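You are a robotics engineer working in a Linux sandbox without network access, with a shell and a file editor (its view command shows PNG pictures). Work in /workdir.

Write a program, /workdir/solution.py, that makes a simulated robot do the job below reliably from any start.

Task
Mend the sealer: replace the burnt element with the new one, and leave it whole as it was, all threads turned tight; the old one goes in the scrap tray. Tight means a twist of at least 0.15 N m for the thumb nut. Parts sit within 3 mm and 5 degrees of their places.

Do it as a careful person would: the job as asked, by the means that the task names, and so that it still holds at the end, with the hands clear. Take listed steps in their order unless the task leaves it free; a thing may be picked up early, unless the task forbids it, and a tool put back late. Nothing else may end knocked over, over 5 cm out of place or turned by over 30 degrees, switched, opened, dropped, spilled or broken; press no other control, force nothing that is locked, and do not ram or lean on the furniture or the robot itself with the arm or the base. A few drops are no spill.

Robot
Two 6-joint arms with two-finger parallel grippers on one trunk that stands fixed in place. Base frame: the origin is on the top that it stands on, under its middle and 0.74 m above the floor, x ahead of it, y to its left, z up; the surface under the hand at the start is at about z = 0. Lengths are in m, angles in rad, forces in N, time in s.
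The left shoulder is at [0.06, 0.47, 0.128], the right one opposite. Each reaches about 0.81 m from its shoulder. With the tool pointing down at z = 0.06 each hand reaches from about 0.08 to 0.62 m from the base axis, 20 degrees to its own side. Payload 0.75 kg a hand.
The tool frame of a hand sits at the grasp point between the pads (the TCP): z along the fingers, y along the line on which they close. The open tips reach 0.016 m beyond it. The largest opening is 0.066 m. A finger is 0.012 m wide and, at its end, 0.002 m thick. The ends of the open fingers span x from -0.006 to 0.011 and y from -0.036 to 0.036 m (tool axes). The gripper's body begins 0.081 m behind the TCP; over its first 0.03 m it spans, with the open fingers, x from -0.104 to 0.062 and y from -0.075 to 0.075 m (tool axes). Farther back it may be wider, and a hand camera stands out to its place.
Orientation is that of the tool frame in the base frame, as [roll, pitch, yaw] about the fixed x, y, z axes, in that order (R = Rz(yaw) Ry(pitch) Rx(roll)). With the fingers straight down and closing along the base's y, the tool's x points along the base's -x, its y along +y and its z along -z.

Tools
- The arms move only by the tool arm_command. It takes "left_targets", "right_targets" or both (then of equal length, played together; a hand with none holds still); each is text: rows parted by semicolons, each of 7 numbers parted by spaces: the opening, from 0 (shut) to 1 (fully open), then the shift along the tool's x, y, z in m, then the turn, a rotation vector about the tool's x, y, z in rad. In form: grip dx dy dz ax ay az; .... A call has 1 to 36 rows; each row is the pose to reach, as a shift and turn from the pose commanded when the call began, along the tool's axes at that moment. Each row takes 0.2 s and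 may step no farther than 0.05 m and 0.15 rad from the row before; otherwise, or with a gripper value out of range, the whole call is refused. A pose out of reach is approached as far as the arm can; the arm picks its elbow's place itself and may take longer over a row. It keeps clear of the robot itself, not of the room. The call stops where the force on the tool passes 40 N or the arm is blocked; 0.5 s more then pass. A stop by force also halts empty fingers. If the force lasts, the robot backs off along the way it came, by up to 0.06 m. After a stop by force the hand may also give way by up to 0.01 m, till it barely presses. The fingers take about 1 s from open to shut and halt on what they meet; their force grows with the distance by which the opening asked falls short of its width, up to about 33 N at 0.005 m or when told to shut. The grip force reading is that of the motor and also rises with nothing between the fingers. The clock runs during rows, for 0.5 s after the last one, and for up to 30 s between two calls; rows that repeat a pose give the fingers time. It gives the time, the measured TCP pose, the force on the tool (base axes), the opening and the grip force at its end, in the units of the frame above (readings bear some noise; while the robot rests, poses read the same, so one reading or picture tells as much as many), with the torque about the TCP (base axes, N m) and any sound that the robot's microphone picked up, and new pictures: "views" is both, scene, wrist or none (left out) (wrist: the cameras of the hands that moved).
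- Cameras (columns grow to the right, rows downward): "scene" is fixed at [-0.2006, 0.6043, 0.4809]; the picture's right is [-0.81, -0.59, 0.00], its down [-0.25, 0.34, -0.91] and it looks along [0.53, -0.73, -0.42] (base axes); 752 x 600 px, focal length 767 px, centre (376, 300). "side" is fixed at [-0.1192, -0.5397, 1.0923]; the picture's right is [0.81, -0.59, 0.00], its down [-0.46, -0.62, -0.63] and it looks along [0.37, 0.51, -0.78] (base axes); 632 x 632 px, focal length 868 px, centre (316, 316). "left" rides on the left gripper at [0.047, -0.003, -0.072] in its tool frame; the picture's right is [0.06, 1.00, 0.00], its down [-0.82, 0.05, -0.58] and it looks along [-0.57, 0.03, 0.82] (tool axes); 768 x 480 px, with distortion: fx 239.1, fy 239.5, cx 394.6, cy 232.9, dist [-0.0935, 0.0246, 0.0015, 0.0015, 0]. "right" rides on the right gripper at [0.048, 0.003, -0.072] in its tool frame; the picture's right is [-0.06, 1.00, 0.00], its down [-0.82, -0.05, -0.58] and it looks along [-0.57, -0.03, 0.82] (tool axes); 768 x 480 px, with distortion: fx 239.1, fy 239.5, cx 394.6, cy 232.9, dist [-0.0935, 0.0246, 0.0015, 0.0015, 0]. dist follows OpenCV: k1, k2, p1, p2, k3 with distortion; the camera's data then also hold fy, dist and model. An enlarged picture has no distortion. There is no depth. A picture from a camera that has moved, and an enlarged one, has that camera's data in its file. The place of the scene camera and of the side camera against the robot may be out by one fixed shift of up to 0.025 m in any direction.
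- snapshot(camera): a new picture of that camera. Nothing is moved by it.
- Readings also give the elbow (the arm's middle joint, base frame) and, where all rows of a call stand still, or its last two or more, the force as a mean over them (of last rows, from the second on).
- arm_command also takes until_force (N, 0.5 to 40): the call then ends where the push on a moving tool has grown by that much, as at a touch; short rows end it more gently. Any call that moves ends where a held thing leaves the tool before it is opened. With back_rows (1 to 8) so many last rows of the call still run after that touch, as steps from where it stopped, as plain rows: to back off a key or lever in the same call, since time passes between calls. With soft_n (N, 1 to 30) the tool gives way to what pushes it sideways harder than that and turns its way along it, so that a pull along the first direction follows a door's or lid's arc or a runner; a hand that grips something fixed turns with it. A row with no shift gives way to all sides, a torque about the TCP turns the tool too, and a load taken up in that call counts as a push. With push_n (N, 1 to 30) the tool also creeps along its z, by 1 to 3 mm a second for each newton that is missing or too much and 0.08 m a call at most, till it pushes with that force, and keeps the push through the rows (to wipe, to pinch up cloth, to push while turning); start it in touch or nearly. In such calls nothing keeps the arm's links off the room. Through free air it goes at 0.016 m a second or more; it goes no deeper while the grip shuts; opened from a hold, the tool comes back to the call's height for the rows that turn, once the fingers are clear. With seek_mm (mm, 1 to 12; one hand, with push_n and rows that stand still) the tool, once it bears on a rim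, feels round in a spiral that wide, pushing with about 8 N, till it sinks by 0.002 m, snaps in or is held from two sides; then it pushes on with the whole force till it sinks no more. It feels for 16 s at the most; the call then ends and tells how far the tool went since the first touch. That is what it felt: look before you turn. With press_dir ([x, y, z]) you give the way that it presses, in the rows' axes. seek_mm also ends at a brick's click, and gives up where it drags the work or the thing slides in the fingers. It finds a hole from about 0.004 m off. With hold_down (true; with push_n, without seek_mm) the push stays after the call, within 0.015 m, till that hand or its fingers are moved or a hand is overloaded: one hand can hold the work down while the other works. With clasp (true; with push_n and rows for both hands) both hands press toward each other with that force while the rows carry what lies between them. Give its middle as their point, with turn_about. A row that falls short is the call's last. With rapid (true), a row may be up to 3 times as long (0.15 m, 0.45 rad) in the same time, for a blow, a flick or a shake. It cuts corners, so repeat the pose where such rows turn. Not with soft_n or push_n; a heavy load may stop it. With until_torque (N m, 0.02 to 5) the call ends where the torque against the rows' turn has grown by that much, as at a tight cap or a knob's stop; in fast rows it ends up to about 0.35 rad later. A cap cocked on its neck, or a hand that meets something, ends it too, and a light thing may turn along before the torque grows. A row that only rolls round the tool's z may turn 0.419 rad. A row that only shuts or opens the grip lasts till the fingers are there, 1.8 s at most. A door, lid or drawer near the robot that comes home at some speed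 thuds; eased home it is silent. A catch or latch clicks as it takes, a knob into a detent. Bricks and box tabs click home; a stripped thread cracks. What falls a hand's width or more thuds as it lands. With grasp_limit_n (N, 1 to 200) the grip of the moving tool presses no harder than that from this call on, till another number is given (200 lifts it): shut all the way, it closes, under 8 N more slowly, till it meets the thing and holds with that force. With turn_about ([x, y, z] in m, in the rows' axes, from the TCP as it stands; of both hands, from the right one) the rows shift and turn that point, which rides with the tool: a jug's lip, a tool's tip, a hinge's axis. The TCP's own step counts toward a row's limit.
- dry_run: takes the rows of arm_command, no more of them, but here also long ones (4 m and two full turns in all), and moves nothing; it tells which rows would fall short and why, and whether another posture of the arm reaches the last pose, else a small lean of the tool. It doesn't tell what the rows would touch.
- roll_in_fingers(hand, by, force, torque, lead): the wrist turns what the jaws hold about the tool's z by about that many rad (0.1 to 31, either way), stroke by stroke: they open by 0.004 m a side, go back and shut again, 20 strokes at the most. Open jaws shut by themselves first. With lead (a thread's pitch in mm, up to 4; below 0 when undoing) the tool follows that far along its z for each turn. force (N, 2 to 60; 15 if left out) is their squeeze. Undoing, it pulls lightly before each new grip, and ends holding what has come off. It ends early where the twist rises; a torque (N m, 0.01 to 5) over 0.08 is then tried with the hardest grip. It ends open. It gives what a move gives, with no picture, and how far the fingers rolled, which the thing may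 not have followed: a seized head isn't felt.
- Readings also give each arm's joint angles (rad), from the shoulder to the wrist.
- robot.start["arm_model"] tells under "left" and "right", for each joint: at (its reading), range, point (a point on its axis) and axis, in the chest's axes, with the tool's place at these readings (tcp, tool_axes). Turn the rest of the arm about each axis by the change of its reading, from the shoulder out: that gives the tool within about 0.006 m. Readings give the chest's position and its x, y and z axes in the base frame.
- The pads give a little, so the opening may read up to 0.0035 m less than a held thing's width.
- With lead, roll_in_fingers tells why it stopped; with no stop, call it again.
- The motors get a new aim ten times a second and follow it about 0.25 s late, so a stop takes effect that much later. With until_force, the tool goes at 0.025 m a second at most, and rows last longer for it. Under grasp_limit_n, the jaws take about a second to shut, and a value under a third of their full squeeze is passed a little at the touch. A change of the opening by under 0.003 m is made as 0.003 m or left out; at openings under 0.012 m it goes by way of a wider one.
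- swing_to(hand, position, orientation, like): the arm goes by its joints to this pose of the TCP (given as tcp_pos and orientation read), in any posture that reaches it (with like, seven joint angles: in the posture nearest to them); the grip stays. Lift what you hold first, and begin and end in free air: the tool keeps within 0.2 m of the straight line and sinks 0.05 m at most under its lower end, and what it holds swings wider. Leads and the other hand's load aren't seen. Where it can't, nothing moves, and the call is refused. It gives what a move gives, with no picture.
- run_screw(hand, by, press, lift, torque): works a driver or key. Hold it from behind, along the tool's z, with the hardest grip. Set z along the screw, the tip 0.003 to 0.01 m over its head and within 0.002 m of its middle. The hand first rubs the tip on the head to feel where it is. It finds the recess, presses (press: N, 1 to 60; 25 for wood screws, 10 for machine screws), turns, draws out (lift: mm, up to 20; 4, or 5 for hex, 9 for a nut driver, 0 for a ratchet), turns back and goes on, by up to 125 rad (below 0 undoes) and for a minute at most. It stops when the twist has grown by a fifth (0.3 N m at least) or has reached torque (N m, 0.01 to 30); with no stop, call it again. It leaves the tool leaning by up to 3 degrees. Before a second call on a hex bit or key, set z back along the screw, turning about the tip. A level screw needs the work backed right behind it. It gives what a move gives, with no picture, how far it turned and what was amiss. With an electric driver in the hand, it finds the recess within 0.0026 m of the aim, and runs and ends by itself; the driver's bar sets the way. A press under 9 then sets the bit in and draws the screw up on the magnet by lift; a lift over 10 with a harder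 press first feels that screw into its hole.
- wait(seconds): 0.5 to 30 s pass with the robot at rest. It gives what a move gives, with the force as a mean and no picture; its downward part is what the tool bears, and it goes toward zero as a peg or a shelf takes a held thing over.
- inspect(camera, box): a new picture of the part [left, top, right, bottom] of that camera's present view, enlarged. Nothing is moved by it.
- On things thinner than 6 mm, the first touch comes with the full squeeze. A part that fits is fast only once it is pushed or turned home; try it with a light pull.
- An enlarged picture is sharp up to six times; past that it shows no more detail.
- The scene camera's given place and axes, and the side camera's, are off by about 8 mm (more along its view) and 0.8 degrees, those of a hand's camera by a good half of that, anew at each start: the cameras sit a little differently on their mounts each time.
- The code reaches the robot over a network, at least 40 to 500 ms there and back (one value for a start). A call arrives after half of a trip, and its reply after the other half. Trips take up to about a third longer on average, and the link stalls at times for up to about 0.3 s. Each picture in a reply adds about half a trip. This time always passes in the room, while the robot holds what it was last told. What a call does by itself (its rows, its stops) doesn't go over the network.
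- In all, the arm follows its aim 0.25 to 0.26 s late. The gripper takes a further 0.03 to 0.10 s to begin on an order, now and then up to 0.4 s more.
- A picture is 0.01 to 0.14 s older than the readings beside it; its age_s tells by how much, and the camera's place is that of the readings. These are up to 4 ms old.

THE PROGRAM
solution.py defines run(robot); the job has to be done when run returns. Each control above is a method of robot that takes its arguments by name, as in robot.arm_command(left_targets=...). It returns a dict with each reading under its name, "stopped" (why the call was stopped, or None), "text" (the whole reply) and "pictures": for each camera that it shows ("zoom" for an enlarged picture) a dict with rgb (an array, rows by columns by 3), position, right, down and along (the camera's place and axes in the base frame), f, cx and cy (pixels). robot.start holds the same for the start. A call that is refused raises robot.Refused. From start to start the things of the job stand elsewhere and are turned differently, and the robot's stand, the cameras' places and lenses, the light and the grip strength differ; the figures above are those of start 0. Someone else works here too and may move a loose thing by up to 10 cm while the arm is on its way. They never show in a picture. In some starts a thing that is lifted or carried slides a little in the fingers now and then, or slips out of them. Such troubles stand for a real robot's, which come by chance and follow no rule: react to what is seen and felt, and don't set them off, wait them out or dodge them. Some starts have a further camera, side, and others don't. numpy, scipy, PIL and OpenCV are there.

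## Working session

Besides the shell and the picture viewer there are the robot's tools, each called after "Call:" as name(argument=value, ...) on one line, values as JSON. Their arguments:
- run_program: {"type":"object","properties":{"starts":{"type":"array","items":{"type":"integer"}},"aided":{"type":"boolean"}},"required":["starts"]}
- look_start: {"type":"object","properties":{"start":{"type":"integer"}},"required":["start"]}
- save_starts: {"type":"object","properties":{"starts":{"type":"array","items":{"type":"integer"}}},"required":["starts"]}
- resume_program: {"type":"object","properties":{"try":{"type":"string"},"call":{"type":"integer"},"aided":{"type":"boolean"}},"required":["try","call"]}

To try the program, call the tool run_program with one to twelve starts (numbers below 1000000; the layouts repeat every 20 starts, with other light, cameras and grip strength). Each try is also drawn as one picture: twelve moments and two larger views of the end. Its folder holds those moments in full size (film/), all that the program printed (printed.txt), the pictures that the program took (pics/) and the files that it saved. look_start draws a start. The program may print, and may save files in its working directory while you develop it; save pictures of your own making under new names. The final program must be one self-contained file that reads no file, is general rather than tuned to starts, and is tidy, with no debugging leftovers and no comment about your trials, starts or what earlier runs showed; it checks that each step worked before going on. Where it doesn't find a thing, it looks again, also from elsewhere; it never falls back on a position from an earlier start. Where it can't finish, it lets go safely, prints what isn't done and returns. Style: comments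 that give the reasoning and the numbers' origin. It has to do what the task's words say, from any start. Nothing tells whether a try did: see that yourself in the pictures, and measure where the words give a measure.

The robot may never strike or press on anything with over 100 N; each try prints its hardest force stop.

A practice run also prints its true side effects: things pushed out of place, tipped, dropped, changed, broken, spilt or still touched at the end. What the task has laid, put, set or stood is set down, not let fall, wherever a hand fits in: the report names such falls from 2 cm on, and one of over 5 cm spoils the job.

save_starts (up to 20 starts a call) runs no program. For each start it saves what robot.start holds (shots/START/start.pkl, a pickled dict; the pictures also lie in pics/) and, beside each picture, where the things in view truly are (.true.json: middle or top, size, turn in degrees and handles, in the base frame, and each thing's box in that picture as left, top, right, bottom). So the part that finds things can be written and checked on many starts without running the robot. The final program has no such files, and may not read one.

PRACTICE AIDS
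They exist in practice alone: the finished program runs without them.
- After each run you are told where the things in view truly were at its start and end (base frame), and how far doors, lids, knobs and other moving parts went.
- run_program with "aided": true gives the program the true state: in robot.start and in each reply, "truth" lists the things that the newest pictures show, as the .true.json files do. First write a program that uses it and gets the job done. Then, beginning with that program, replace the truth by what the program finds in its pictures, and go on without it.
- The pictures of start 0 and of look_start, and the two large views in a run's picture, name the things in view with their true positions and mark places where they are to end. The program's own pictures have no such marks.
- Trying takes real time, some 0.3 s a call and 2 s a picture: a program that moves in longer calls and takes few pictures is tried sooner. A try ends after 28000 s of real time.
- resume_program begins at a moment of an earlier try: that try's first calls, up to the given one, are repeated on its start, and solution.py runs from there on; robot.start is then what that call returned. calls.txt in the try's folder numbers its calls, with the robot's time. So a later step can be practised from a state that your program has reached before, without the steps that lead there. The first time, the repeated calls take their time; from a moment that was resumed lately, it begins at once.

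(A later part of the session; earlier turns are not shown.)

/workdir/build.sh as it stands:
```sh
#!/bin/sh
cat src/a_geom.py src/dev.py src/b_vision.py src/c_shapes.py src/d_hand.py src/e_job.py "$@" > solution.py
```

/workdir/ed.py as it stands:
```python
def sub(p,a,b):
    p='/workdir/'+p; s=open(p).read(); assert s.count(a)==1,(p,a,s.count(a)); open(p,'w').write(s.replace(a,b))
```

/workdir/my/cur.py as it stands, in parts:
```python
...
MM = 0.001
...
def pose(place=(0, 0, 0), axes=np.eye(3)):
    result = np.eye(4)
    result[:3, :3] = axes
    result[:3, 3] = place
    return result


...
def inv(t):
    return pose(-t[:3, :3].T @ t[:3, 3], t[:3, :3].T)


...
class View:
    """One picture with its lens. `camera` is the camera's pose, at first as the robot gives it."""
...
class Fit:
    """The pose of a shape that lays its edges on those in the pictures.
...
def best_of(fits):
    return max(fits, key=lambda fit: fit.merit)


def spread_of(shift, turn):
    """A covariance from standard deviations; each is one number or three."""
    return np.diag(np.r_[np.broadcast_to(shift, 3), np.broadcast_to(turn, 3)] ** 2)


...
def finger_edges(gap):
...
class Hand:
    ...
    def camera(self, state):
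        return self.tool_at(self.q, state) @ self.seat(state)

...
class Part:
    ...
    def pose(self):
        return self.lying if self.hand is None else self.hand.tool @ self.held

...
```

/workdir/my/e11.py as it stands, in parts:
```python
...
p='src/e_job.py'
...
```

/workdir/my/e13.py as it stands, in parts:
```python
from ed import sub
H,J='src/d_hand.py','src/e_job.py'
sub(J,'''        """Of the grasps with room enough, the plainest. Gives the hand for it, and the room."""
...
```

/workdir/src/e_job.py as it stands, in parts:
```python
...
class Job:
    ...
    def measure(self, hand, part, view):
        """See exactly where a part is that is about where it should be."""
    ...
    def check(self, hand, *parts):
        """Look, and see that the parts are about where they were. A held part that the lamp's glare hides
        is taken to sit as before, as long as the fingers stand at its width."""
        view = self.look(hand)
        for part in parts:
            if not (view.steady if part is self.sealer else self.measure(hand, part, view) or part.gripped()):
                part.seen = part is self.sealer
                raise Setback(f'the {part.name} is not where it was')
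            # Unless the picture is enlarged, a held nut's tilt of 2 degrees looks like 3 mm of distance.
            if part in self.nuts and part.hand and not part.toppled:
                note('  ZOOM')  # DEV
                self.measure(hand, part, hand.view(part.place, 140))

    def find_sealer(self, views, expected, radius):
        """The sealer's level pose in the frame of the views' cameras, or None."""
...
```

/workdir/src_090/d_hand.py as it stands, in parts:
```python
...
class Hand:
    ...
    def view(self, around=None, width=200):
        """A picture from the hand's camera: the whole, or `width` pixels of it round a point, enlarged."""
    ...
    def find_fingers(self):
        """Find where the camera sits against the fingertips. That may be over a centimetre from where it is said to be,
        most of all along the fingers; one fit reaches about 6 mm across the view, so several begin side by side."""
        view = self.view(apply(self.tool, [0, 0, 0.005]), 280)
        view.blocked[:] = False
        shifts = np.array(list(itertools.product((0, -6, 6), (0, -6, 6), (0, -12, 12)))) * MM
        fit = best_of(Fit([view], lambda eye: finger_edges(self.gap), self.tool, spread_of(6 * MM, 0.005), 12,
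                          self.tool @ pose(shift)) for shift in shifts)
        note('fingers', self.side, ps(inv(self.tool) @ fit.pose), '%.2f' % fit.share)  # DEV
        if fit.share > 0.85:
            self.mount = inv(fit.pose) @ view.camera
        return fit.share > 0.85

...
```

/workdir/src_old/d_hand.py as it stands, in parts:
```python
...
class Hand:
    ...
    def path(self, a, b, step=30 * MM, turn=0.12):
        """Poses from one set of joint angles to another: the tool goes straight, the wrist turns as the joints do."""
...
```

View /workdir/my/m.png

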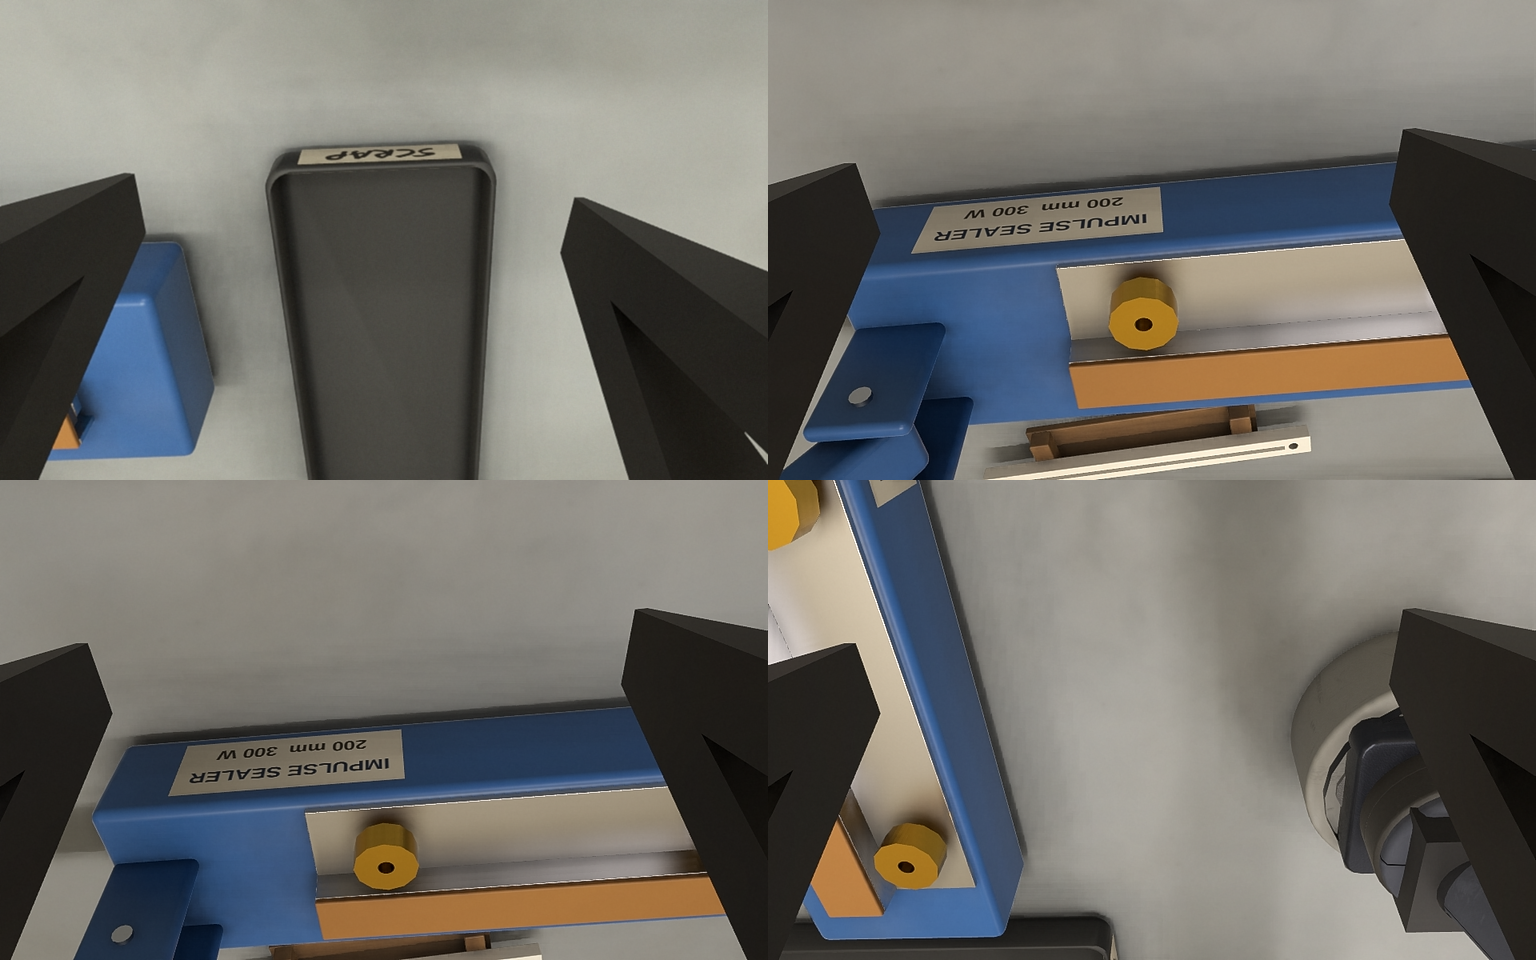

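```bash
cd /workdir && grep -h 'fingers right\|fingers left' runs/0[6-9][0-9]_*/notes.txt | awk '{print $2,$3,$4,$5,$NF}' | sed 's/\[/ /g; s/\]/ /g' | awk '$NF>0.85{print $1,$2,$3,$4}' | sort -u > my/fing.txt; python - <<'E'
import numpy as np
a=np.array([[float(v) for v in l.split()[1:4]] for l in open('/workdir/my/fing.txt')])
print(len(a),a.mean(0),a.std(0),a.min(0),a.max(0)); print(np.corrcoef(a.T).round(2))
w,v=np.linalg.eigh(np.cov(a.T)); print(np.sqrt(w),v.round(2))
E
cat src/b_vision.py; grep -n "def finger_edges" -A25 src/c_shapes.py
```

```text
58 [-0.11724138 -0.00344828 -0.48448276] [4.38622994 2.70152993 5.15520499] [-10.5  -6.6 -17.3] [ 9.3  7.1 11.9]
[[ 1.    0.09 -0.55]
 [ 0.09  1.    0.13]
 [-0.55  0.13  1.  ]]
[2.51626788 3.32898384 6.05239559] [[-0.37 -0.71 -0.6 ]
 [ 0.88 -0.47  0.03]
 [-0.3  -0.52  0.8 ]]
# ---------------------------------------------------------------------------------------------
# Pictures, and fitting the edges of a known shape to them
# ---------------------------------------------------------------------------------------------

class View:
    """One picture with its lens. `camera` is the camera's pose, at first as the robot gives it."""

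    def __init__(self, picture):
        self.rgb = picture['rgb'].astype(np.float32)
        self.height, self.width = self.rgb.shape[:2]
        self.focal = np.array([picture['f'], picture.get('fy', picture['f'])])
        self.centre = np.array([picture['cx'], picture['cy']])
        self.dist = np.array(picture.get('dist', np.zeros(5)), float)
        self.camera = pose(picture['position'],
                           squared_up([picture['right'], picture['down'], picture['along']]))
        self.blocked = np.zeros((self.height, self.width), bool)
        self.close = False
        self.white = np.percentile(self.rgb[::4, ::4].min(-1), 99.5)

    def project(self, points):
        """Pixels of points given in the camera's frame."""
        z = np.maximum(points[..., 2], 1e-4)
        x, y = np.clip(points[..., 0] / z, -4, 4), np.clip(points[..., 1] / z, -4, 4)
        k1, k2, p1, p2, k3 = self.dist
        r = x * x + y * y
        gain = 1 + r * (k1 + r * (k2 + r * k3))
        return np.stack([x * gain + 2 * p1 * x * y + p2 * (r + 2 * x * x),
                         y * gain + p1 * (r + 2 * y * y) + 2 * p2 * x * y], -1) * self.focal + self.centre

    def pixels(self, points):
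        return self.project(apply(inv(self.camera), points))

    def clear(self, pixels, margin=4):
        """Which pixels lie in the picture and are not behind the fingers."""
        u, v = np.moveaxis(np.round(pixels).astype(int), -1, 0)
        inside = (u >= margin) & (v >= margin) & (u < self.width - margin) & (v < self.height - margin)
        return inside & ~self.blocked[np.clip(v, 0, self.height - 1), np.clip(u, 0, self.width - 1)]

    def colours(self, pixels):
        grid = np.clip(pixels, -9, 9999).astype(np.float32)
        return cv2.remap(self.rgb, grid[..., 0], grid[..., 1], cv2.INTER_LINEAR, borderMode=cv2.BORDER_REPLICATE)


# An edge is known by a quality that is greater inside the shape than outside. All are ratios, so
# that the brightness of the light drops out; the constants keep dark pixels' grain in check.

def blue(rgb):
    return (rgb[..., 2] - rgb[..., 0]) / (rgb.sum(-1) + 25)


def warm(rgb):
    return -blue(rgb)


def light(rgb):
    # The second term stretches the near-whites, which a bright picture squeezes together.
    return 0.3 * np.log(rgb.sum(-1) + 30) - 0.08 * np.log(800 - rgb.sum(-1))


def dark(rgb):
    return -light(rgb)


def steel(rgb):
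    return light(rgb) + warm(rgb)


def brass(rgb):
    """Yellower than grey, which the cover's orange and the sealer's blue are not."""
    return np.minimum(2 * rgb[..., 1] - rgb[..., 0] - rgb[..., 2], rgb[..., 0] - rgb[..., 2]) / (rgb.sum(-1) + 25)


def behind(points, eye, low, high):
    """Which points the box from low to high hides from the eye."""
    sight = np.where(abs(points - eye) < 1e-9, 1e-9, points - eye)
    a, b = (np.array(low) - eye) / sight, (np.array(high) - eye) / sight
    enter, leave = np.minimum(a, b).max(1), np.maximum(a, b).min(1)
    return (enter < leave) & (enter < 0.999) & (leave > 0)


class Edges:
    """Points along a shape's edges, each with the edge's direction, its outward side and its quality."""

    def __init__(self):
        self.points, self.along, self.outward = np.zeros((3, 0, 3))
        self.quality = np.zeros(0, object)
        self.names = np.zeros(0, object)  # DEV
        self.name = ''  # DEV

    def add(self, points, along, outward, quality):
        self.points = np.r_[self.points, points]
        self.along = np.r_[self.along, np.broadcast_to(along, points.shape)]
        self.outward = np.r_[self.outward, np.broadcast_to(outward, points.shape)]
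        self.quality = np.r_[self.quality, np.full(len(points), quality, object)]
        self.names = np.r_[self.names, np.full(len(points), self.name, object)]  # DEV

    def keep(self, which):
        self.points, self.along = self.points[which], self.along[which]
        self.outward, self.quality = self.outward[which], self.quality[which]
        self.names = self.names[which]  # DEV
        return self

    def include(self, other, placed):
        turn = placed[:3, :3].T
        self.add(apply(placed, other.points), other.along @ turn, other.outward @ turn, other.quality)
        self.names[len(self.names) - len(other.names):] = other.names  # DEV

    def line(self, a, b, outward, quality, step=3 * MM):
        a, b = np.array(a, float), np.array(b, float)
        count = max(2, int(np.linalg.norm(b - a) / step))
        self.add(a + (b - a) * (np.arange(count)[:, None] + 0.5) / count, unit(b - a), outward, quality)

    def rectangle(self, low, high, height, quality, step=4 * MM):
        corners = np.array([[low[0], low[1], height], [high[0], low[1], height],
                            [high[0], high[1], height], [low[0], high[1], height]])
        for a, b in zip(corners, np.roll(corners, -1, 0)):
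            self.name = self.name[:4] + ''.join('-.+'[int(c) + 1] for c in np.round(np.cross(unit(b - a), Z)))  # DEV
            self.line(a, b, np.cross(unit(b - a), Z), quality, min(step, np.linalg.norm(b - a) / 6))

    def circle(self, centre, radius, quality, count=16):
        outward = ring(count)
        self.add(np.array(centre) + radius * outward, np.cross(Z, outward), outward, quality)

    def outline(self, low, high, radius, eye, quality, step=4 * MM, foot=True):
        """The outline, seen from the eye, of a box whose edges are rounded by the radius."""
        core = np.array([np.array(low) + radius, np.array(high) - radius])
        for axis, si, sj in itertools.product(range(3), (0, 1), (0, 1)):
            i, j = (axis + 1) % 3, (axis + 2) % 3
            corner = np.zeros(3)
            corner[[i, j]] = 2 * si - 1, 2 * sj - 1
            a = np.where(corner > 0, core[1], core[0])
            facing = corner * (eye - a) > radius
            if facing[i] == facing[j] or (corner[2] < 0 and not foot):
                continue
            sight = (eye - a) * abs(corner)
            sine = radius / np.linalg.norm(sight)
            normal = np.cross(np.eye(3)[axis], unit(sight))
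            normal = normal * np.sign(normal @ corner) * np.sqrt(1 - sine ** 2) + unit(sight) * sine
            a = a + radius * normal
            self.name = self.name[:4] + ''.join('-.+'[int(c) + 1] for c in corner)  # DEV
            length = (core[1] - core[0]) * (1 - abs(corner))
            if length.max() > step:
                self.line(a, a + length, normal, quality, min(step, length.max() / 8))


def find_edges(view, edges, to_camera, reach):
    """Search up to `reach` pixels to both sides of each edge point for a step in its quality.
    Gives the pixels found, the edges' normals there, which points are in sight and which had a step."""
    points = apply(to_camera, edges.points)
    pixels = view.project(points)
    along = unit(view.project(points + 1e-4 * edges.along @ to_camera[:3, :3].T) - pixels)
    outward = view.project(points + 1e-4 * edges.outward @ to_camera[:3, :3].T) - pixels
    normal = np.c_[along[:, 1], -along[:, 0]]
    normal *= np.sign((outward * normal).sum(1))[:, None]
    offsets = np.arange(-reach - 2, reach + 2.01, 0.5)
    probes = pixels[:, None] + offsets[None, :, None] * normal[:, None]
    rgb = sum(view.colours(probes + k * along[:, None]) for k in (-1, 0, 1)) / 3
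    value = np.zeros(rgb.shape[:2], np.float32)
    for quality in set(edges.quality):
        value[edges.quality == quality] = quality(rgb[edges.quality == quality])
    step = value[:, :-8] - value[:, 8:]
    # The lamp's glare bleaches a warm colour. The step in brightness then stands in, though for less than a true one.
    bleached = ((edges.quality == warm) | (edges.quality == brass))[:, None] & (rgb[:, :-8].min(-1) > 240)
    step = np.where(bleached, 0.06 * np.tanh((light(rgb[:, :-8]) - light(rgb[:, 8:])) / 0.06), step)
    step = gaussian_filter1d(step, 1.0, axis=1)
    # Of two like steps the one nearer to the expected place wins.
    score = np.where(view.clear(probes[:, 4:-4]), step * (1 - 0.4 * (offsets[4:-4] / reach) ** 2), -1)
    best, rows = score.argmax(1), np.arange(len(points))
    # The ratios shift a blurred edge toward its darker side; the change of colour itself does not.
    window = best[:, None] + np.arange(9)
    near = rgb[rows[:, None], window]
    change = np.maximum((np.diff(near, axis=1) * (near[:, -1:] - near[:, :1])).sum(-1), 0) ** 2 + 1e-9
    offset = (change * (offsets[window[:, :-1]] + 0.25)).sum(1) / change.sum(1)
    offset += 0.6 * ((edges.quality == dark) & (near[:, -1, :2].min(1) > 248))  # glare blooms into a hole by so much
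    stepped = score[rows, best] > 0.03
    # Where the lamp's glare has burnt out both sides of an edge, the lack of a step says nothing.
    glare = rgb[:, abs(offsets) <= 1.5].min((1, 2)) > max(170, 0.9 * view.white)
    in_sight = view.clear(pixels) & (points[:, 2] > 0.02) & (stepped | ~glare)
    return pixels + offset[:, None] * normal, normal, in_sight, in_sight & stepped


class Fit:
    """The pose of a shape that lays its edges on those in the pictures.

    shape(eye) gives the edges to be seen from a point in the shape's frame. The pose starts at
    `start` and is drawn toward `expected` as the covariance `spread` (shift and turn along the
    shape's own axes) says. The search narrows from `reach` pixels of a plain picture to two.
    Of the `visible` edge points, `count` lie on an edge in the end; `share` is their part."""

    def __init__(self, views, shape, expected, spread, reach=8, start=None):
        self.expected, self.prior = expected, spread
        self.pose = expected if start is None else start
        stiffness = np.linalg.inv(spread)
        reaches = [reach]
        while reaches[-1] > 1.5:
            reaches.append(reaches[-1] * 0.65)
        for reach in reaches + reaches[-1:]:
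            sightings = [self.sight(view, shape, reach) for view in views]
            for tolerance in (1.2, 0.8, 0.5, 0.35):
                slope, error, limit = self.errors(sightings, tolerance)
                # Errors along one edge go together, so a point counts as if good to 1.5 pixels only.
                weight = np.maximum(0, 1 - (error / limit) ** 2) ** 2 / (1.5 + 0.2 * reach) ** 2
                information = slope.T @ (slope * weight[:, None]) + stiffness
                pull = slope.T @ (weight * error) + stiffness @ six(inv(self.pose) @ expected)
                self.pose = self.pose @ small(np.linalg.solve(information, pull))
        self.spread = np.linalg.inv(information)
        self.count = int((abs(error) < limit).sum())
        self.visible = sum(s[-1] for s in sightings)
        self.share = self.count / max(1, self.visible)
        self.merit = self.count * self.share
        self.dev = sightings, error, limit, getattr(self, 'seen', {})  # DEV

    def sight(self, view, shape, reach):
        zoom = max(1.0, view.focal[0] / 239) if view.close else 1.0
        edges = shape(apply(inv(self.pose), view.camera[:3, 3]))
        if len(edges.points) == 0:
            return view, edges.points, np.zeros((0, 2)), np.zeros((0, 2)), 1, zoom, 0
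        reach = int(np.ceil(max(2, reach * zoom)))
        found, normal, in_sight, stepped = find_edges(view, edges, inv(view.camera) @ self.pose, reach)
        self.seen = getattr(self, 'seen', {}); self.seen[id(view)] = (edges, in_sight, stepped)  # DEV
        return view, edges.points[stepped], found[stepped], normal[stepped], reach, zoom, in_sight.sum()

    def errors(self, sightings, tolerance):
        slopes, errors, limits = [], [], []
        for view, points, found, normal, reach, zoom, _ in sightings:
            to_camera = inv(view.camera) @ self.pose
            placed = apply(to_camera, points)
            pixels = view.project(placed)
            shift = np.stack([((view.project(placed + 1e-6 * axis) - pixels) * normal).sum(1) / 1e-6
                              for axis in to_camera[:3, :3].T], 1)
            slopes.append(np.c_[shift, np.cross(points, shift)])
            errors.append(((found - pixels) * normal).sum(1))
            limits.append(np.full(len(points), max(1.2 * np.sqrt(zoom), reach * tolerance)))
        return np.concatenate(slopes), np.concatenate(errors), np.concatenate(limits)


def best_of(fits):
    return max(fits, key=lambda fit: fit.merit)


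def spread_of(shift, turn):
    """A covariance from standard deviations; each is one number or three."""
    return np.diag(np.r_[np.broadcast_to(shift, 3), np.broadcast_to(turn, 3)] ** 2)



def search(view, edges, expected, radius, swing, blur, hidden=None):
    """The level poses at which an outline, laid at the expected height, best matches a picture.

    They lie within `radius` and `swing` of the expected pose and are good to about `blur`. Each edge point
    votes with the step in its quality across the edge; the votes are capped so that no one stark edge wins."""
    sight = expected[:3, 3] - view.camera[:3, 3]
    cell, span = blur / 1.5, np.linalg.norm(edges.points[:, :2], axis=1).max()
    margin = (abs(edges.points[:, 2]).max() + 2 * blur) * np.linalg.norm(sight) / abs(sight[2])
    n, rim = int(radius / cell), int((span + margin) / cell) + 2
    ticks = np.arange(-n - rim, n + rim + 1) * cell
    grid = expected[:3, 3] + ticks[:, None, None] * X + ticks[None, :, None] * Y
    pixels = view.pixels(grid)
    clear = view.clear(pixels)
    if hidden:
        clear &= ~hidden(grid.reshape(-1, 3)).reshape(clear.shape)
    rgb = view.colours(pixels)
    values = {quality: np.where(clear, quality(rgb), np.nan).astype(np.float32) for quality in set(edges.quality)}
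    some = slice(None, None, max(1, len(edges.points) // 70))
    steps = int(swing * span / blur)
    best, best_yaw = np.full((2, 2 * n + 1, 2 * n + 1), -1.0)
    for yaw in yaw_of(expected) + np.linspace(-swing, swing, 2 * steps + 1) * (steps > 0):
        inner, outer = ((edges.points + side * blur * edges.outward)[some] @ rot(yaw * Z).T for side in (-1, 1))
        # Edges below the top are seen where the line of sight to them meets its level.
        inner, outer = (np.round((p - p[:, 2:] * sight / sight[2]) / cell).astype(int) + rim for p in (inner, outer))
        score = np.zeros(best.shape, np.float32)
        for quality, (i, j, _), (k, m, _) in zip(edges.quality[some], inner, outer):
            step = values[quality][i:i + 2 * n + 1, j:j + 2 * n + 1] - values[quality][k:k + 2 * n + 1, m:m + 2 * n + 1]
            score += np.where(step == step, np.clip(step, -0.08, 0.08), 0)
        best_yaw[score > best] = yaw
        best = np.maximum(best, score)
    poses = []
    for _ in range(4):
        i, j = np.unravel_index(best.argmax(), best.shape)
        poses.append(flat(grid[i + rim, j + rim], best_yaw[i, j]))
        best[max(0, i - 4):i + 5, max(0, j - 4):j + 5] = -1
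    return poses

56:def finger_edges(gap):
57-    edges = Edges()
58-    for side in (-1, 1):
59-        mirror = np.array([1, side, 1])
60-        front, back, outer = TIP_CORNERS + gap / 2 * Y
61-        for a, b, outward in ((front, back, [0, -1, 0.3]),
62-                              (outer, outer + np.array([4.87, 11.43, -25]) * MM, [0.3, 1, 0.3]),
63-                              (back, back + np.array([-8.88, 2.49, -25]) * MM, [-0.3, -1, 0])):
64-            edges.line(a * mirror, b * mirror, outward * mirror, dark, 0.7 * MM)
65-    return edges
66-
67-
68-def sealer_edges(eye):
69-    """The blue body, the steel rail under the element, and the studs."""
70-    edges = Edges()
71-    edges.name = 'body'  # DEV
72-    edges.outline(*BODY, 5 * MM, eye, blue, foot=False)
73-    edges.name = 'rail'  # DEV
74-    edges.rectangle(*RAIL, RAIL[1, 2], warm, 6 * MM)
75-    for stud in STUDS:
76-        away = unit((stud - eye) * (X + Y))
77-        across = np.cross(Z, away)
78-        edges.name = 'stud'  # DEV
79-        for side in (across, -across):
80-            edges.line(stud + 2.9 * MM * side + 60 * MM * Z, stud + 2.9 * MM * side + 69 * MM * Z, side, warm, 1.5 * MM)
81-        # The tip is chamfered: from above its shoulder is the outline, from a slant its flat end.
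```

```bash
cd /workdir && cat runs/097_start1209/pics/007_zoom.json; echo; cat runs/097_start1209/pics/000_right.json | head -c 900; echo; head -c 1500 runs/097_start1209/calls.txt; cat res.sh; ls shots | wc -l; cat x20.py | head -50
```

```text
{"position": [0.0512, -0.1325, 0.2723], "right": [0.0669, 0.9978, 0.0073], "down": [0.816, -0.059, 0.5751], "along": [0.5742, -0.0324, -0.818], "f": 625.2, "cx": 378.4, "cy": 275.3, "age_s": 0.055}
{"position": [0.2567, -0.1785, 0.3099], "right": [0.0593, 0.9982, -0.0058], "down": [0.8197, -0.0454, 0.571], "along": [0.5697, -0.0386, -0.821], "f": 239.1, "cx": 394.6, "cy": 232.9, "fy": 239.5, "dist": [-0.0935, 0.0246, 0.0015, 0.0015, 0], "model": "radial", "age_s": 0.052}
1 2.1 s swing_to
2 5.3 s arm_command
3 5.5 s inspect
4 7.5 s swing_to
5 10.2 s arm_command
6 10.5 s inspect
7 12.7 s arm_command
8 12.9 s inspect
9 17.5 s arm_command
10 17.8 s inspect
#!/bin/sh
# res.sh [ck [lost-expr]] : build solution.py for a resume
f=None; l=None; [ -n "$1" ] && f="'/workdir/runs/$1.pkl'"; [ -n "$2" ] && l="'$2'"
sed "s#^FROM=.*#FROM=$f#; s#^LOST=.*#LOST=$l#" ${3:-x6.py} > my/drv.py; sh build.sh my/drv.py
23
FROM=None
LOST=None
def run(robot):
    robot=Counted(robot); job=Job(robot); hand=job.right
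    job.find_the_sealer(); job.get_ready()
    for nut in job.nuts:
        job.close_on_seated(hand,nut)
        nut.taken_by(hand)
        for k in range(2):
            view=job.look(hand); job.look(hand)
            job.measure(hand,nut,view); a=inv(nut.seat)@nut.pose
            z=hand.view(nut.place,140); job.measure(hand,nut,z); b=inv(nut.seat)@nut.pose
            if k: note('CAL',nut.name[-5:],'plain',mm(a[:3,3]),dg(a[:2,2]),'zoom',mm(b[:3,3]),dg(b[:2,2]),'gap',mm(hand.gap))
        nut.hand=None; nut.lying=nut.seat; nut.seated=True
        hand.grip(nut.opening); hand.sink(-0.02,0.004); nut.tight=True
    job.park(hand)
    dump()
```

```bash
cd /workdir && sed -n 1,55p src/c_shapes.py; sed -n 81,184p src/c_shapes.py
```

```text
# ---------------------------------------------------------------------------------------------
# The shapes, as measured in enlarged pictures. The sealer's frame lies on the table under the middle
# of the element: y runs along the element away from the hinge, the studs are toward -x. A loose
# part's frame lies in the middle of its top, with y along its length.
# ---------------------------------------------------------------------------------------------

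BODY = box((-54, 42), (-193, 143), (4, 58))
POSTS = box((-26, 26), (-187, -159), (58, 112))
LEVER = box((-17, 17), (0, 300), (-20, 12))  # the sealer's arm with its pad, along y from the hinge
LEVER_OPEN = pose([0, -173 * MM, 98 * MM], rot(125 * DEG * X))
STUDS = np.array([[-34, -70, 0], [-34, 70, 0]]) * MM
STUD_TOP, PIN_TOP = 72 * MM, 71.3 * MM
RAIL = box((-5, 5), (-98, 98), (58, 64))
FITTINGS = [RAIL] + [stud + box((-3, 3), (-3, 3), (58, 72)) for stud in STUDS]
REST = [box((-20, 20), (-70, 70), (0, 4)), box((-20, 20), (-68, -56), (4, 16)), box((-20, 20), (56, 68), (4, 16))]
ELEMENT = box((-7, 7), (-98, 98), (-9, 0))
ON_EDGE = box((-4.5, 4.5), (-98, 98), (-14, 0))  # an element that has fallen on its side
LIES = UPRIGHT, ON_SIDE, UPSIDE_DOWN = 'upright', 'on its side', 'upside down'
ELEMENT_HOLES = np.array([[0, -88, 0], [0, 88, 0]]) * MM
CHANNEL = box((-12.4, 12.4), (-102, 102), (-19, 0))
FLANGE = box((-50, -12.4), (-102, 102), (-19, -16.5))
COVER_HOLES = STUDS + FLANGE[1, 2] * Z
NUT = box((-13, 13), (-13, 13), (-18, 0))
KNOB, COLLAR = np.array([[12.8, -12, 0], [7, -18, -12]]) * MM  # the nut's two bodies: radius, foot and top
KNOB_MIDDLE = -6 * MM * Z
TRAY = box((-50, 50), (-125, 125), (-25, 0))
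TRAY_WALLS = [box(x, y, (-25, 0)) for x, y in (((-50, -47), (-125, 125)), ((47, 50), (-125, 125)),
                                               ((-50, 50), (-125, -122)), ((-50, 50), (122, 125)))]
TRAY_FLOOR = 4 * MM

# In the base frame: the robot's round foot, and the pole that slants back from it.
TRUNK = [box((-50, 50), (-50, 50), (0, 50)), box((-35, 35), (-35, 35), (50, 110)),
         box((-60, 20), (-25, 25), (110, 220)), box((-105, -15), (-25, 25), (220, 340))]

# In the tool's frame, for the finger on the +y side of shut jaws.
TIP = 16 * MM
TIP_CORNERS = np.array([[8.7, -0.3, 16], [-1.35, -0.3, 16], [8.7, 1.26, 16]]) * MM
FINGER_HULLS = [np.array(h) * MM for h in (
    [[8.7, 0, 16], [-1.4, 0, 16], [8.7, 1.6, 16], [15.6, 18, -20], [-28, 6.8, -60], [-28, 30, -60], [23, 30, -60]],
    [[16, 7, -27], [16, 30, -27], [22, 7, -60], [22, 50, -60], [20, 40, -39], [-28, 7, -60], [-28, 50, -60]])]
# The gripper's body and its camera, in the tool's frame.
GRIPPER = [box((-104, 62), (-75, 75), (-125, -81)), box((30, 62), (-12, 12), (-90, -62))]
# The arm's links are 104 mm wide at the elbow; 6 mm a side are added for the error of the readings.
# x runs from a link's joint to the next, y along the joint's axis.
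UPPER_ARM = np.array([[x, y, z] for y in (-56, 56)
                      for x, z in ((-25, -25), (-25, 25), (295, -25), (335, -25), (315, 85))]) * MM
FOREARM = np.array([[x, side * y, z] for side in (-1, 1) for z in (-24, 24)
                    for x, y in ((-24, 58), (70, 58), (200, 28))]) * MM


def finger_hulls(gap):
    return [(hull + gap / 2 * Y) * [1, side, 1] for hull in FINGER_HULLS for side in (-1, 1)]


        # The tip is chamfered: from above its shoulder is the outline, from a slant its flat end.
        steep = np.linalg.norm((stud - eye)[:2]) < 0.45 * (eye[2] - STUD_TOP)
        radius, height = (2.9 * MM, STUD_TOP - 2 * MM) if steep else (2 * MM, STUD_TOP)
        outward = np.array([rot(angle * Z) @ away for angle in np.linspace(-0.8, 0.8, 6)])
        edges.name = 'stip%d' % steep  # DEV
        edges.add(stud + radius * outward + height * Z, np.cross(Z, outward), outward, warm)
    return edges


def cover_edges(eye):
    """The orange strip on the channel, and the steel flange with its two holes."""
    edges = Edges()
    edges.name = 'cstr'  # DEV
    edges.outline(CHANNEL[0] * (X + Y) - 1.6 * MM * Z, CHANNEL[1], 0.5 * MM, eye, warm)
    low, high = FLANGE
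    corners = np.array([[high[0], low[1]], low[:2], [low[0], high[1]], high[:2]])
    for a, b, outward in zip(corners, corners[1:], (-Y, -X, Y)):
        edges.name = 'cfl' + ''.join('-.+'[int(c) + 1] for c in outward)  # DEV
        edges.line([*a, high[2]], [*b, high[2]], outward, steel, 4 * MM)
    edges.name = 'chole'  # DEV
    for hole in COVER_HOLES:
        edges.circle(hole, 4 * MM, dark)
    return edges.keep(~behind(edges.points, eye, CHANNEL[0] + MM, CHANNEL[1] - MM))


def ribbon_edges(eye):
    edges = Edges()
    edges.name = 'erib'  # DEV
    edges.rectangle((-1.5 * MM, -83 * MM), (1.5 * MM, 83 * MM), 0, dark, 6 * MM)
    return edges


def element_edges(eye, quality, lie, flanks=True):
    """A bar with a darker ribbon along its top and a hole near each end."""
    edges, bar = Edges(), ON_EDGE if lie == ON_SIDE else ELEMENT
    edges.name = 'etop'  # DEV
    if flanks:
        edges.outline(*bar, 0.1 * MM, eye, quality)
    else:
        edges.rectangle(*bar, 0, quality)
    if lie == UPRIGHT:
        edges.include(ribbon_edges(eye), np.eye(4))
    edges.name = 'ehole'  # DEV
    for hole in ELEMENT_HOLES:
        if lie == ON_SIDE:  # only its ends tell how far away it is
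            end = bar[1, 1] * unit(hole)
            edges.line(end - 3 * MM * X, end + 3 * MM * X, unit(hole), quality, 0.6 * MM)
        else:
            edges.circle(hole, 2.7 * MM, dark)
    return edges


def nut_outline(eye):
    """The nut from any side: the outline of knob and collar, both taken as round, and the bore at the near end."""
    edges = Edges()
    for (radius, foot, top), (other_radius, other_foot, other_top) in ((KNOB, COLLAR), (COLLAR, KNOB)):
        body, rim = Edges(), ring(int(radius / (0.2 * MM)))
        for height, end in ((foot, -1), (top, 1)):
            outer = rim[(rim @ eye > radius) != (end * (eye[2] - height) > 0)]
            body.add(radius * outer + height * Z, np.cross(Z, outer), outer + end * Z, brass)
        if np.linalg.norm(eye[:2]) > 0.2 * abs(eye[2]):
            for turn in np.array([-1, 1]) * np.arccos(min(1, radius / np.linalg.norm(eye[:2]))):
                side = rot(turn * Z) @ unit(eye * (X + Y))
                body.line(radius * side + foot * Z, radius * side + top * Z, side, brass, 1.5 * MM)
        sights = body.points + np.linspace(-0.03, 0.03, 61)[:, None, None] * unit(body.points - eye)
        crossing = (np.linalg.norm(sights[..., :2], axis=-1) < other_radius) & \
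                   (sights[..., 2] > other_foot - 0.5 * MM) & (sights[..., 2] < other_top + 0.5 * MM)
        edges.include(body.keep(~crossing.any(0)), np.eye(4))
    steepness = abs(unit(eye - KNOB_MIDDLE)[2])
    face, end, bore = (0, 0, 3.3 * MM) if eye[2] > 0 else (KNOB[1], COLLAR[1], 2.7 * MM)
    if steepness > 0.55:
        near = ring(64)[ring(64) @ eye > KNOB[0]]
        edges.add(KNOB[0] * near + face * Z, np.cross(Z, near), near, warm)
    if steepness > 0.3:
        edges.circle((0, 0, end), bore, dark, 32)
    return edges


def nut_edges(eye):
    """The twelve-sided top of the knob and its bore: they tell an upright nut's place best, and how it is turned."""
    edges = Edges()
    corners = NUT[1, 0] * ring(12)
    for a, b in zip(corners, np.roll(corners, -1, 0)):
        edges.name = 'top%d' % ((eye - a) @ (a + b) > 0)  # DEV
        edges.line(a, b, unit(a + b), warm, 1.1 * MM)
    edges.name = 'bore'  # DEV
    edges.circle((0, 0, 0), 3.3 * MM, dark, 24)
    return edges


def round_nut_edges(eye):
    """The same for a nut that may be turned any way."""
    edges = Edges()
    edges.circle((0, 0, 0), KNOB[0], warm, 48)
    edges.circle((0, 0, 0), 3.3 * MM, dark, 24)
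    return edges


def tray_edges(eye):
    edges = Edges()
    edges.name = 'tray'  # DEV
    edges.outline(*TRAY, 3 * MM, eye, dark, 6 * MM, foot=False)
    return edges
```

```bash
cd /workdir && python final.py my/cur.py >/dev/null; ls runs/09[015]_*/pics/00[47]_zoom.png | wc -l; ls shots | head -30 | tr '\n' ' '; cat > t60.py <<'E'
import sys,glob,json,pickle,time; sys.path.insert(0,'my')
from cur import *
from PIL import Image
st=pickle.load(open('shots/0/start.pkl','rb'))
def mount(side):
    read=pose(st[side+'_tcp_pos'],Rotation.from_euler('xyz',st[side+'_orientation']).as_matrix())
    return inv(read)@View(st['pictures'][side]).camera
def load(p,side):
    d=json.load(open(p[:-3]+'json')); d['rgb']=np.array(Image.open(p).convert('RGB'))
    v=View(d); v.close=True; v.camera=mount(side); return v
def old(v):
    shifts=np.array(list(itertools.product((0,-6,6),(0,-6,6),(0,-12,12))))*MM
    return best_of(Fit([v],lambda e:finger_edges(0.0661),np.eye(4),spread_of(6*MM,0.005),12,pose(s)) for s in shifts)
def new(v):
    shifts=np.array(list(itertools.product((0,-6,6),(0,-6,6),(0,-9,9,-18,18))))*MM
    return best_of(Fit([v],lambda e:finger_edges(0.0661),np.eye(4),spread_of(6*MM,0.005),12,pose(v.camera[:3,:3]@s)) for s in shifts)
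if __name__=='__main__':
    for n in ('007','010','013'):
        v=load(f'runs/097_start1209/pics/{n}_zoom.png','right')
        for f in (old,new):
            t=time.time(); r=f(v); print(n,f.__name__,np.round(r.pose[:3,3]*1e3,1),'%.2f'%r.share,'%.1fs'%(time.time()-t))
E
python t60.py
```

```text
46
0 1 10 11 12 13 14 15 16 17 18 19 2 3 4 459 5 529 557 6 7 8 9 007 old [  8.3  -1.4 -17.1] 0.99 0.7s
007 new [  8.3  -1.4 -17.1] 0.99 1.2s
010 old [  8.3  -1.4 -17.1] 0.99 0.7s
010 new [  8.3  -1.4 -17.1] 0.99 1.2s
013 old [  8.3  -1.4 -17.1] 0.83 0.7s
013 new [  8.3  -1.4 -17.1] 0.83 1.1s
```

```bash
cd /workdir && cat > t61.py <<'E'
from t60 import *
from multiprocessing import Pool
ps=sorted(glob.glob('runs/09[015]_*/pics/00[47]_zoom.png'))+['runs/097_start1209/pics/007_zoom.png']
def new2(v):
    shifts=np.array(list(itertools.product((0,-6,6),(0,-6,6),(0,-9,9,-18,18))))*MM
    return best_of(Fit([v],lambda e:finger_edges(0.0661),np.eye(4),spread_of(10*MM,0.005),12,pose(v.camera[:3,:3]@s)) for s in shifts)
def one(a):
    k,p=a; rng=np.random.default_rng(k)
    side='left' if '004_' in p else 'right'
    v=load(p,side); r=new(v)
    if r.share<0.85: return None
    true=inv(r.pose)@v.camera
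    out=[]
    for _ in range(3):
        e=rng.normal(size=3)*[3,3,6]*np.array(1.7)*MM
        v.camera=true@pose(e)
        row=[*(e*1e3)]
        for f in (old,new,new2):
            q=f(v); m=inv(q.pose)@v.camera
            row+=[q.share,np.linalg.norm((m@inv(true))[:3,3])*1e3]
        out.append(row)
    return out
with Pool(4) as P: R=P.map(one,list(enumerate(ps)))
print(sum(r is None for r in R))
a=np.array([x for r in R if r for x in r]); np.set_printoptions(suppress=True,precision=2,linewidth=150)
for i,n in ((3,'old'),(5,'new'),(7,'new2')):
    ok=a[:,i]>0.85; print(n,ok.mean(),'err',np.percentile(a[ok,i+1],[50,90,100]))
print(a[(a[:,5]<=0.85)|(a[:,7]<=0.85)])
E
nproc; OMP_NUM_THREADS=1 timeout 560 python t61.py
```

```text
2
0
old 0.9219858156028369 err [0.03 0.06 0.08]
new 0.9645390070921985 err [0.03 0.06 0.08]
new2 0.9574468085106383 err [0.03 0.06 0.08]
[[-12.45   9.18  11.67   0.99   0.02   0.7    4.15   0.71   4.15]
 [ 10.41 -13.03   4.26   1.     0.02   1.     0.02   0.77  12.41]
 [  9.32 -15.7    9.77   1.     0.02   0.75  11.52   0.75  11.51]
 [-14.92  -1.8   12.73   0.44  18.55   0.44  20.04   0.45  20.09]
 [-11.83   2.2  -21.69   0.67   6.83   0.61   9.62   0.61   9.65]
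 [ -9.82 -15.4   11.78   0.64  13.33   0.64  13.33   0.64  13.32]]
```

```bash
cd /workdir && sed -i 's/    shifts=np.array(list(itertools.product((0,-6,6),(0,-6,6),(0,-9,9,-18,18))))\*MM/    shifts=np.array(list(itertools.product((0,-6,6,-12,12),(0,-6,6,-12,12),(0,-9,9,-18,18))))*MM/; s/spread_of(10\*MM,0.005)/spread_of(6*MM,0.005)/' t61.py && OMP_NUM_THREADS=1 timeout 570 python t61.py; grep -h CAL runs/097_*/notes.txt; grep -n "aim" src/e_job.py
```

```text
0
old 0.9219858156028369 err [0.03 0.06 0.08]
new 0.9645390070921985 err [0.03 0.06 0.08]
new2 1.0 err [0.03 0.06 0.08]
[[-12.45   9.18  11.67   0.99   0.02   0.7    4.15   0.99   0.02]
 [  9.32 -15.7    9.77   1.     0.02   0.75  11.52   1.     0.02]
 [-14.92  -1.8   12.73   0.44  18.55   0.44  20.04   0.99   0.02]
 [-11.83   2.2  -21.69   0.67   6.83   0.61   9.62   1.     0.02]
 [ -9.82 -15.4   11.78   0.64  13.33   0.64  13.33   1.     0.03]]
CAL hinge plain [0.3 0.0 0.1] [0.4 -0.0] zoom [0.0 -0.3 1.0] [0.3 0.3] gap [23.8]
CAL front plain [0.2 -0.2 0.2] [0.0 0.2] zoom [-0.1 -0.5 1.1] [0.1 0.3] gap [23.4]
CAL hinge plain [-0.1 0.1 0.2] [-0.1 -0.1] zoom [-0.2 -0.3 1.2] [0.1 0.2] gap [23.8]
CAL front plain [-0.3 0.3 -0.5] [-0.3 -0.4] zoom [-0.3 -0.3 1.0] [-0.1 0.5] gap [24.2]
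CAL hinge plain [-0.1 -0.0 0.3] [-0.3 0.1] zoom [-0.1 -0.4 1.2] [0.1 0.4] gap [23.7]
CAL front plain [-0.1 -0.2 0.1] [-0.2 0.1] zoom [-0.2 -0.5 0.8] [-0.0 0.3] gap [23.7]
CAL hinge plain [-0.1 0.1 0.0] [0.1 -0.4] zoom [-0.1 -0.3 1.1] [0.2 0.3] gap [24.0]
CAL front plain [-0.1 -0.1 0.2] [-0.1 -0.1] zoom [-0.3 -0.4 1.0] [-0.0 0.2] gap [23.7]
CAL hinge plain [0.2 -0.3 0.6] [-0.1 0.3] zoom [0.1 -0.4 1.0] [0.4 0.3] gap [23.8]
CAL front plain [0.0 0.1 0.1] [-0.3 -0.8] zoom [-0.2 -0.3 1.3] [0.3 0.2] gap [24.1]
34:    aim = np.zeros(3)  # by what it seems to be off its place when it is truly there
246:    aim, tries = np.array([-0.25, -0.15, 0]) * MM, 2  # each miss rocks it in the fingers by a few degrees
873:        """Lower a held part over its pins or studs. After two misses, the aim is tried a little to each side.
877:            entry = pose(part.aim + nudge) @ raised(part.seat, part.entry)
896:            note('  aim', ps(inv(entry) @ hand.tool_at(hand.sunk(hand.q, gap)) @ part.held), 'hover', mm(gap))  # DEV
```

```bash
cd /workdir && cat > my/e.py <<'E'
from ed import sub
sub('src/d_hand.py','''        """Find where the camera sits against the fingertips. That may be over a centimetre from where it is said to be,
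        most of all along the fingers; one fit reaches about 6 mm across the view, so several begin side by side."""''',
'''        """Find where the camera sits against the fingertips. That may be two centimetres from where it is said to be,
        most of all along its view. One fit reaches about 5 mm, so many begin side by side, in the camera's axes."""''')
sub('src/d_hand.py','''        shifts = np.array(list(itertools.product((0, -6, 6), (0, -6, 6), (0, -12, 12)))) * MM
''','''        shifts = np.array(list(itertools.product((0, -1, 1, -2, 2), repeat=3))) * [6 * MM, 6 * MM, 9 * MM]
''')
sub('src/d_hand.py','''self.tool @ pose(shift)) for shift in shifts)''','''self.tool @ pose(self.mount[:3, :3] @ shift)) for shift in shifts)''')
sub('src/e_job.py','''                self.measure(hand, part, hand.view(part.place, 140))

    def find_sealer''','''                if self.measure(hand, part, hand.view(part.place, 140)):
                    part.held = pose(-part.nearer) @ part.held

    def find_sealer''')
sub('src/e_job.py','''    aim, tries = np.array([-0.25, -0.15, 0]) * MM, 2  # each miss rocks it in the fingers by a few degrees
''','''    aim, tries = np.array([-0.2, -0.1, 0]) * MM, 2  # each miss rocks it in the fingers by a few degrees
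    nearer = np.array([0.35, 0, -1]) * MM  # by what an enlarged picture shows it too near when held, in the tool's axes
''')
E
PYTHONPATH=. python my/e.py && python final.py && grep -n "nearer" solution.py
```

```text
undefined set()
unused {'run'}
unused attrs set()
2076 lines; over 120: 0 max 120
300:    # Of two like steps the one nearer to the expected place wins.
1212:    nearer = np.array([0.35, 0, -1]) * MM  # by what an enlarged picture shows it too near when held, in the tool's axes
1502:                    part.held = pose(-part.nearer) @ part.held
```

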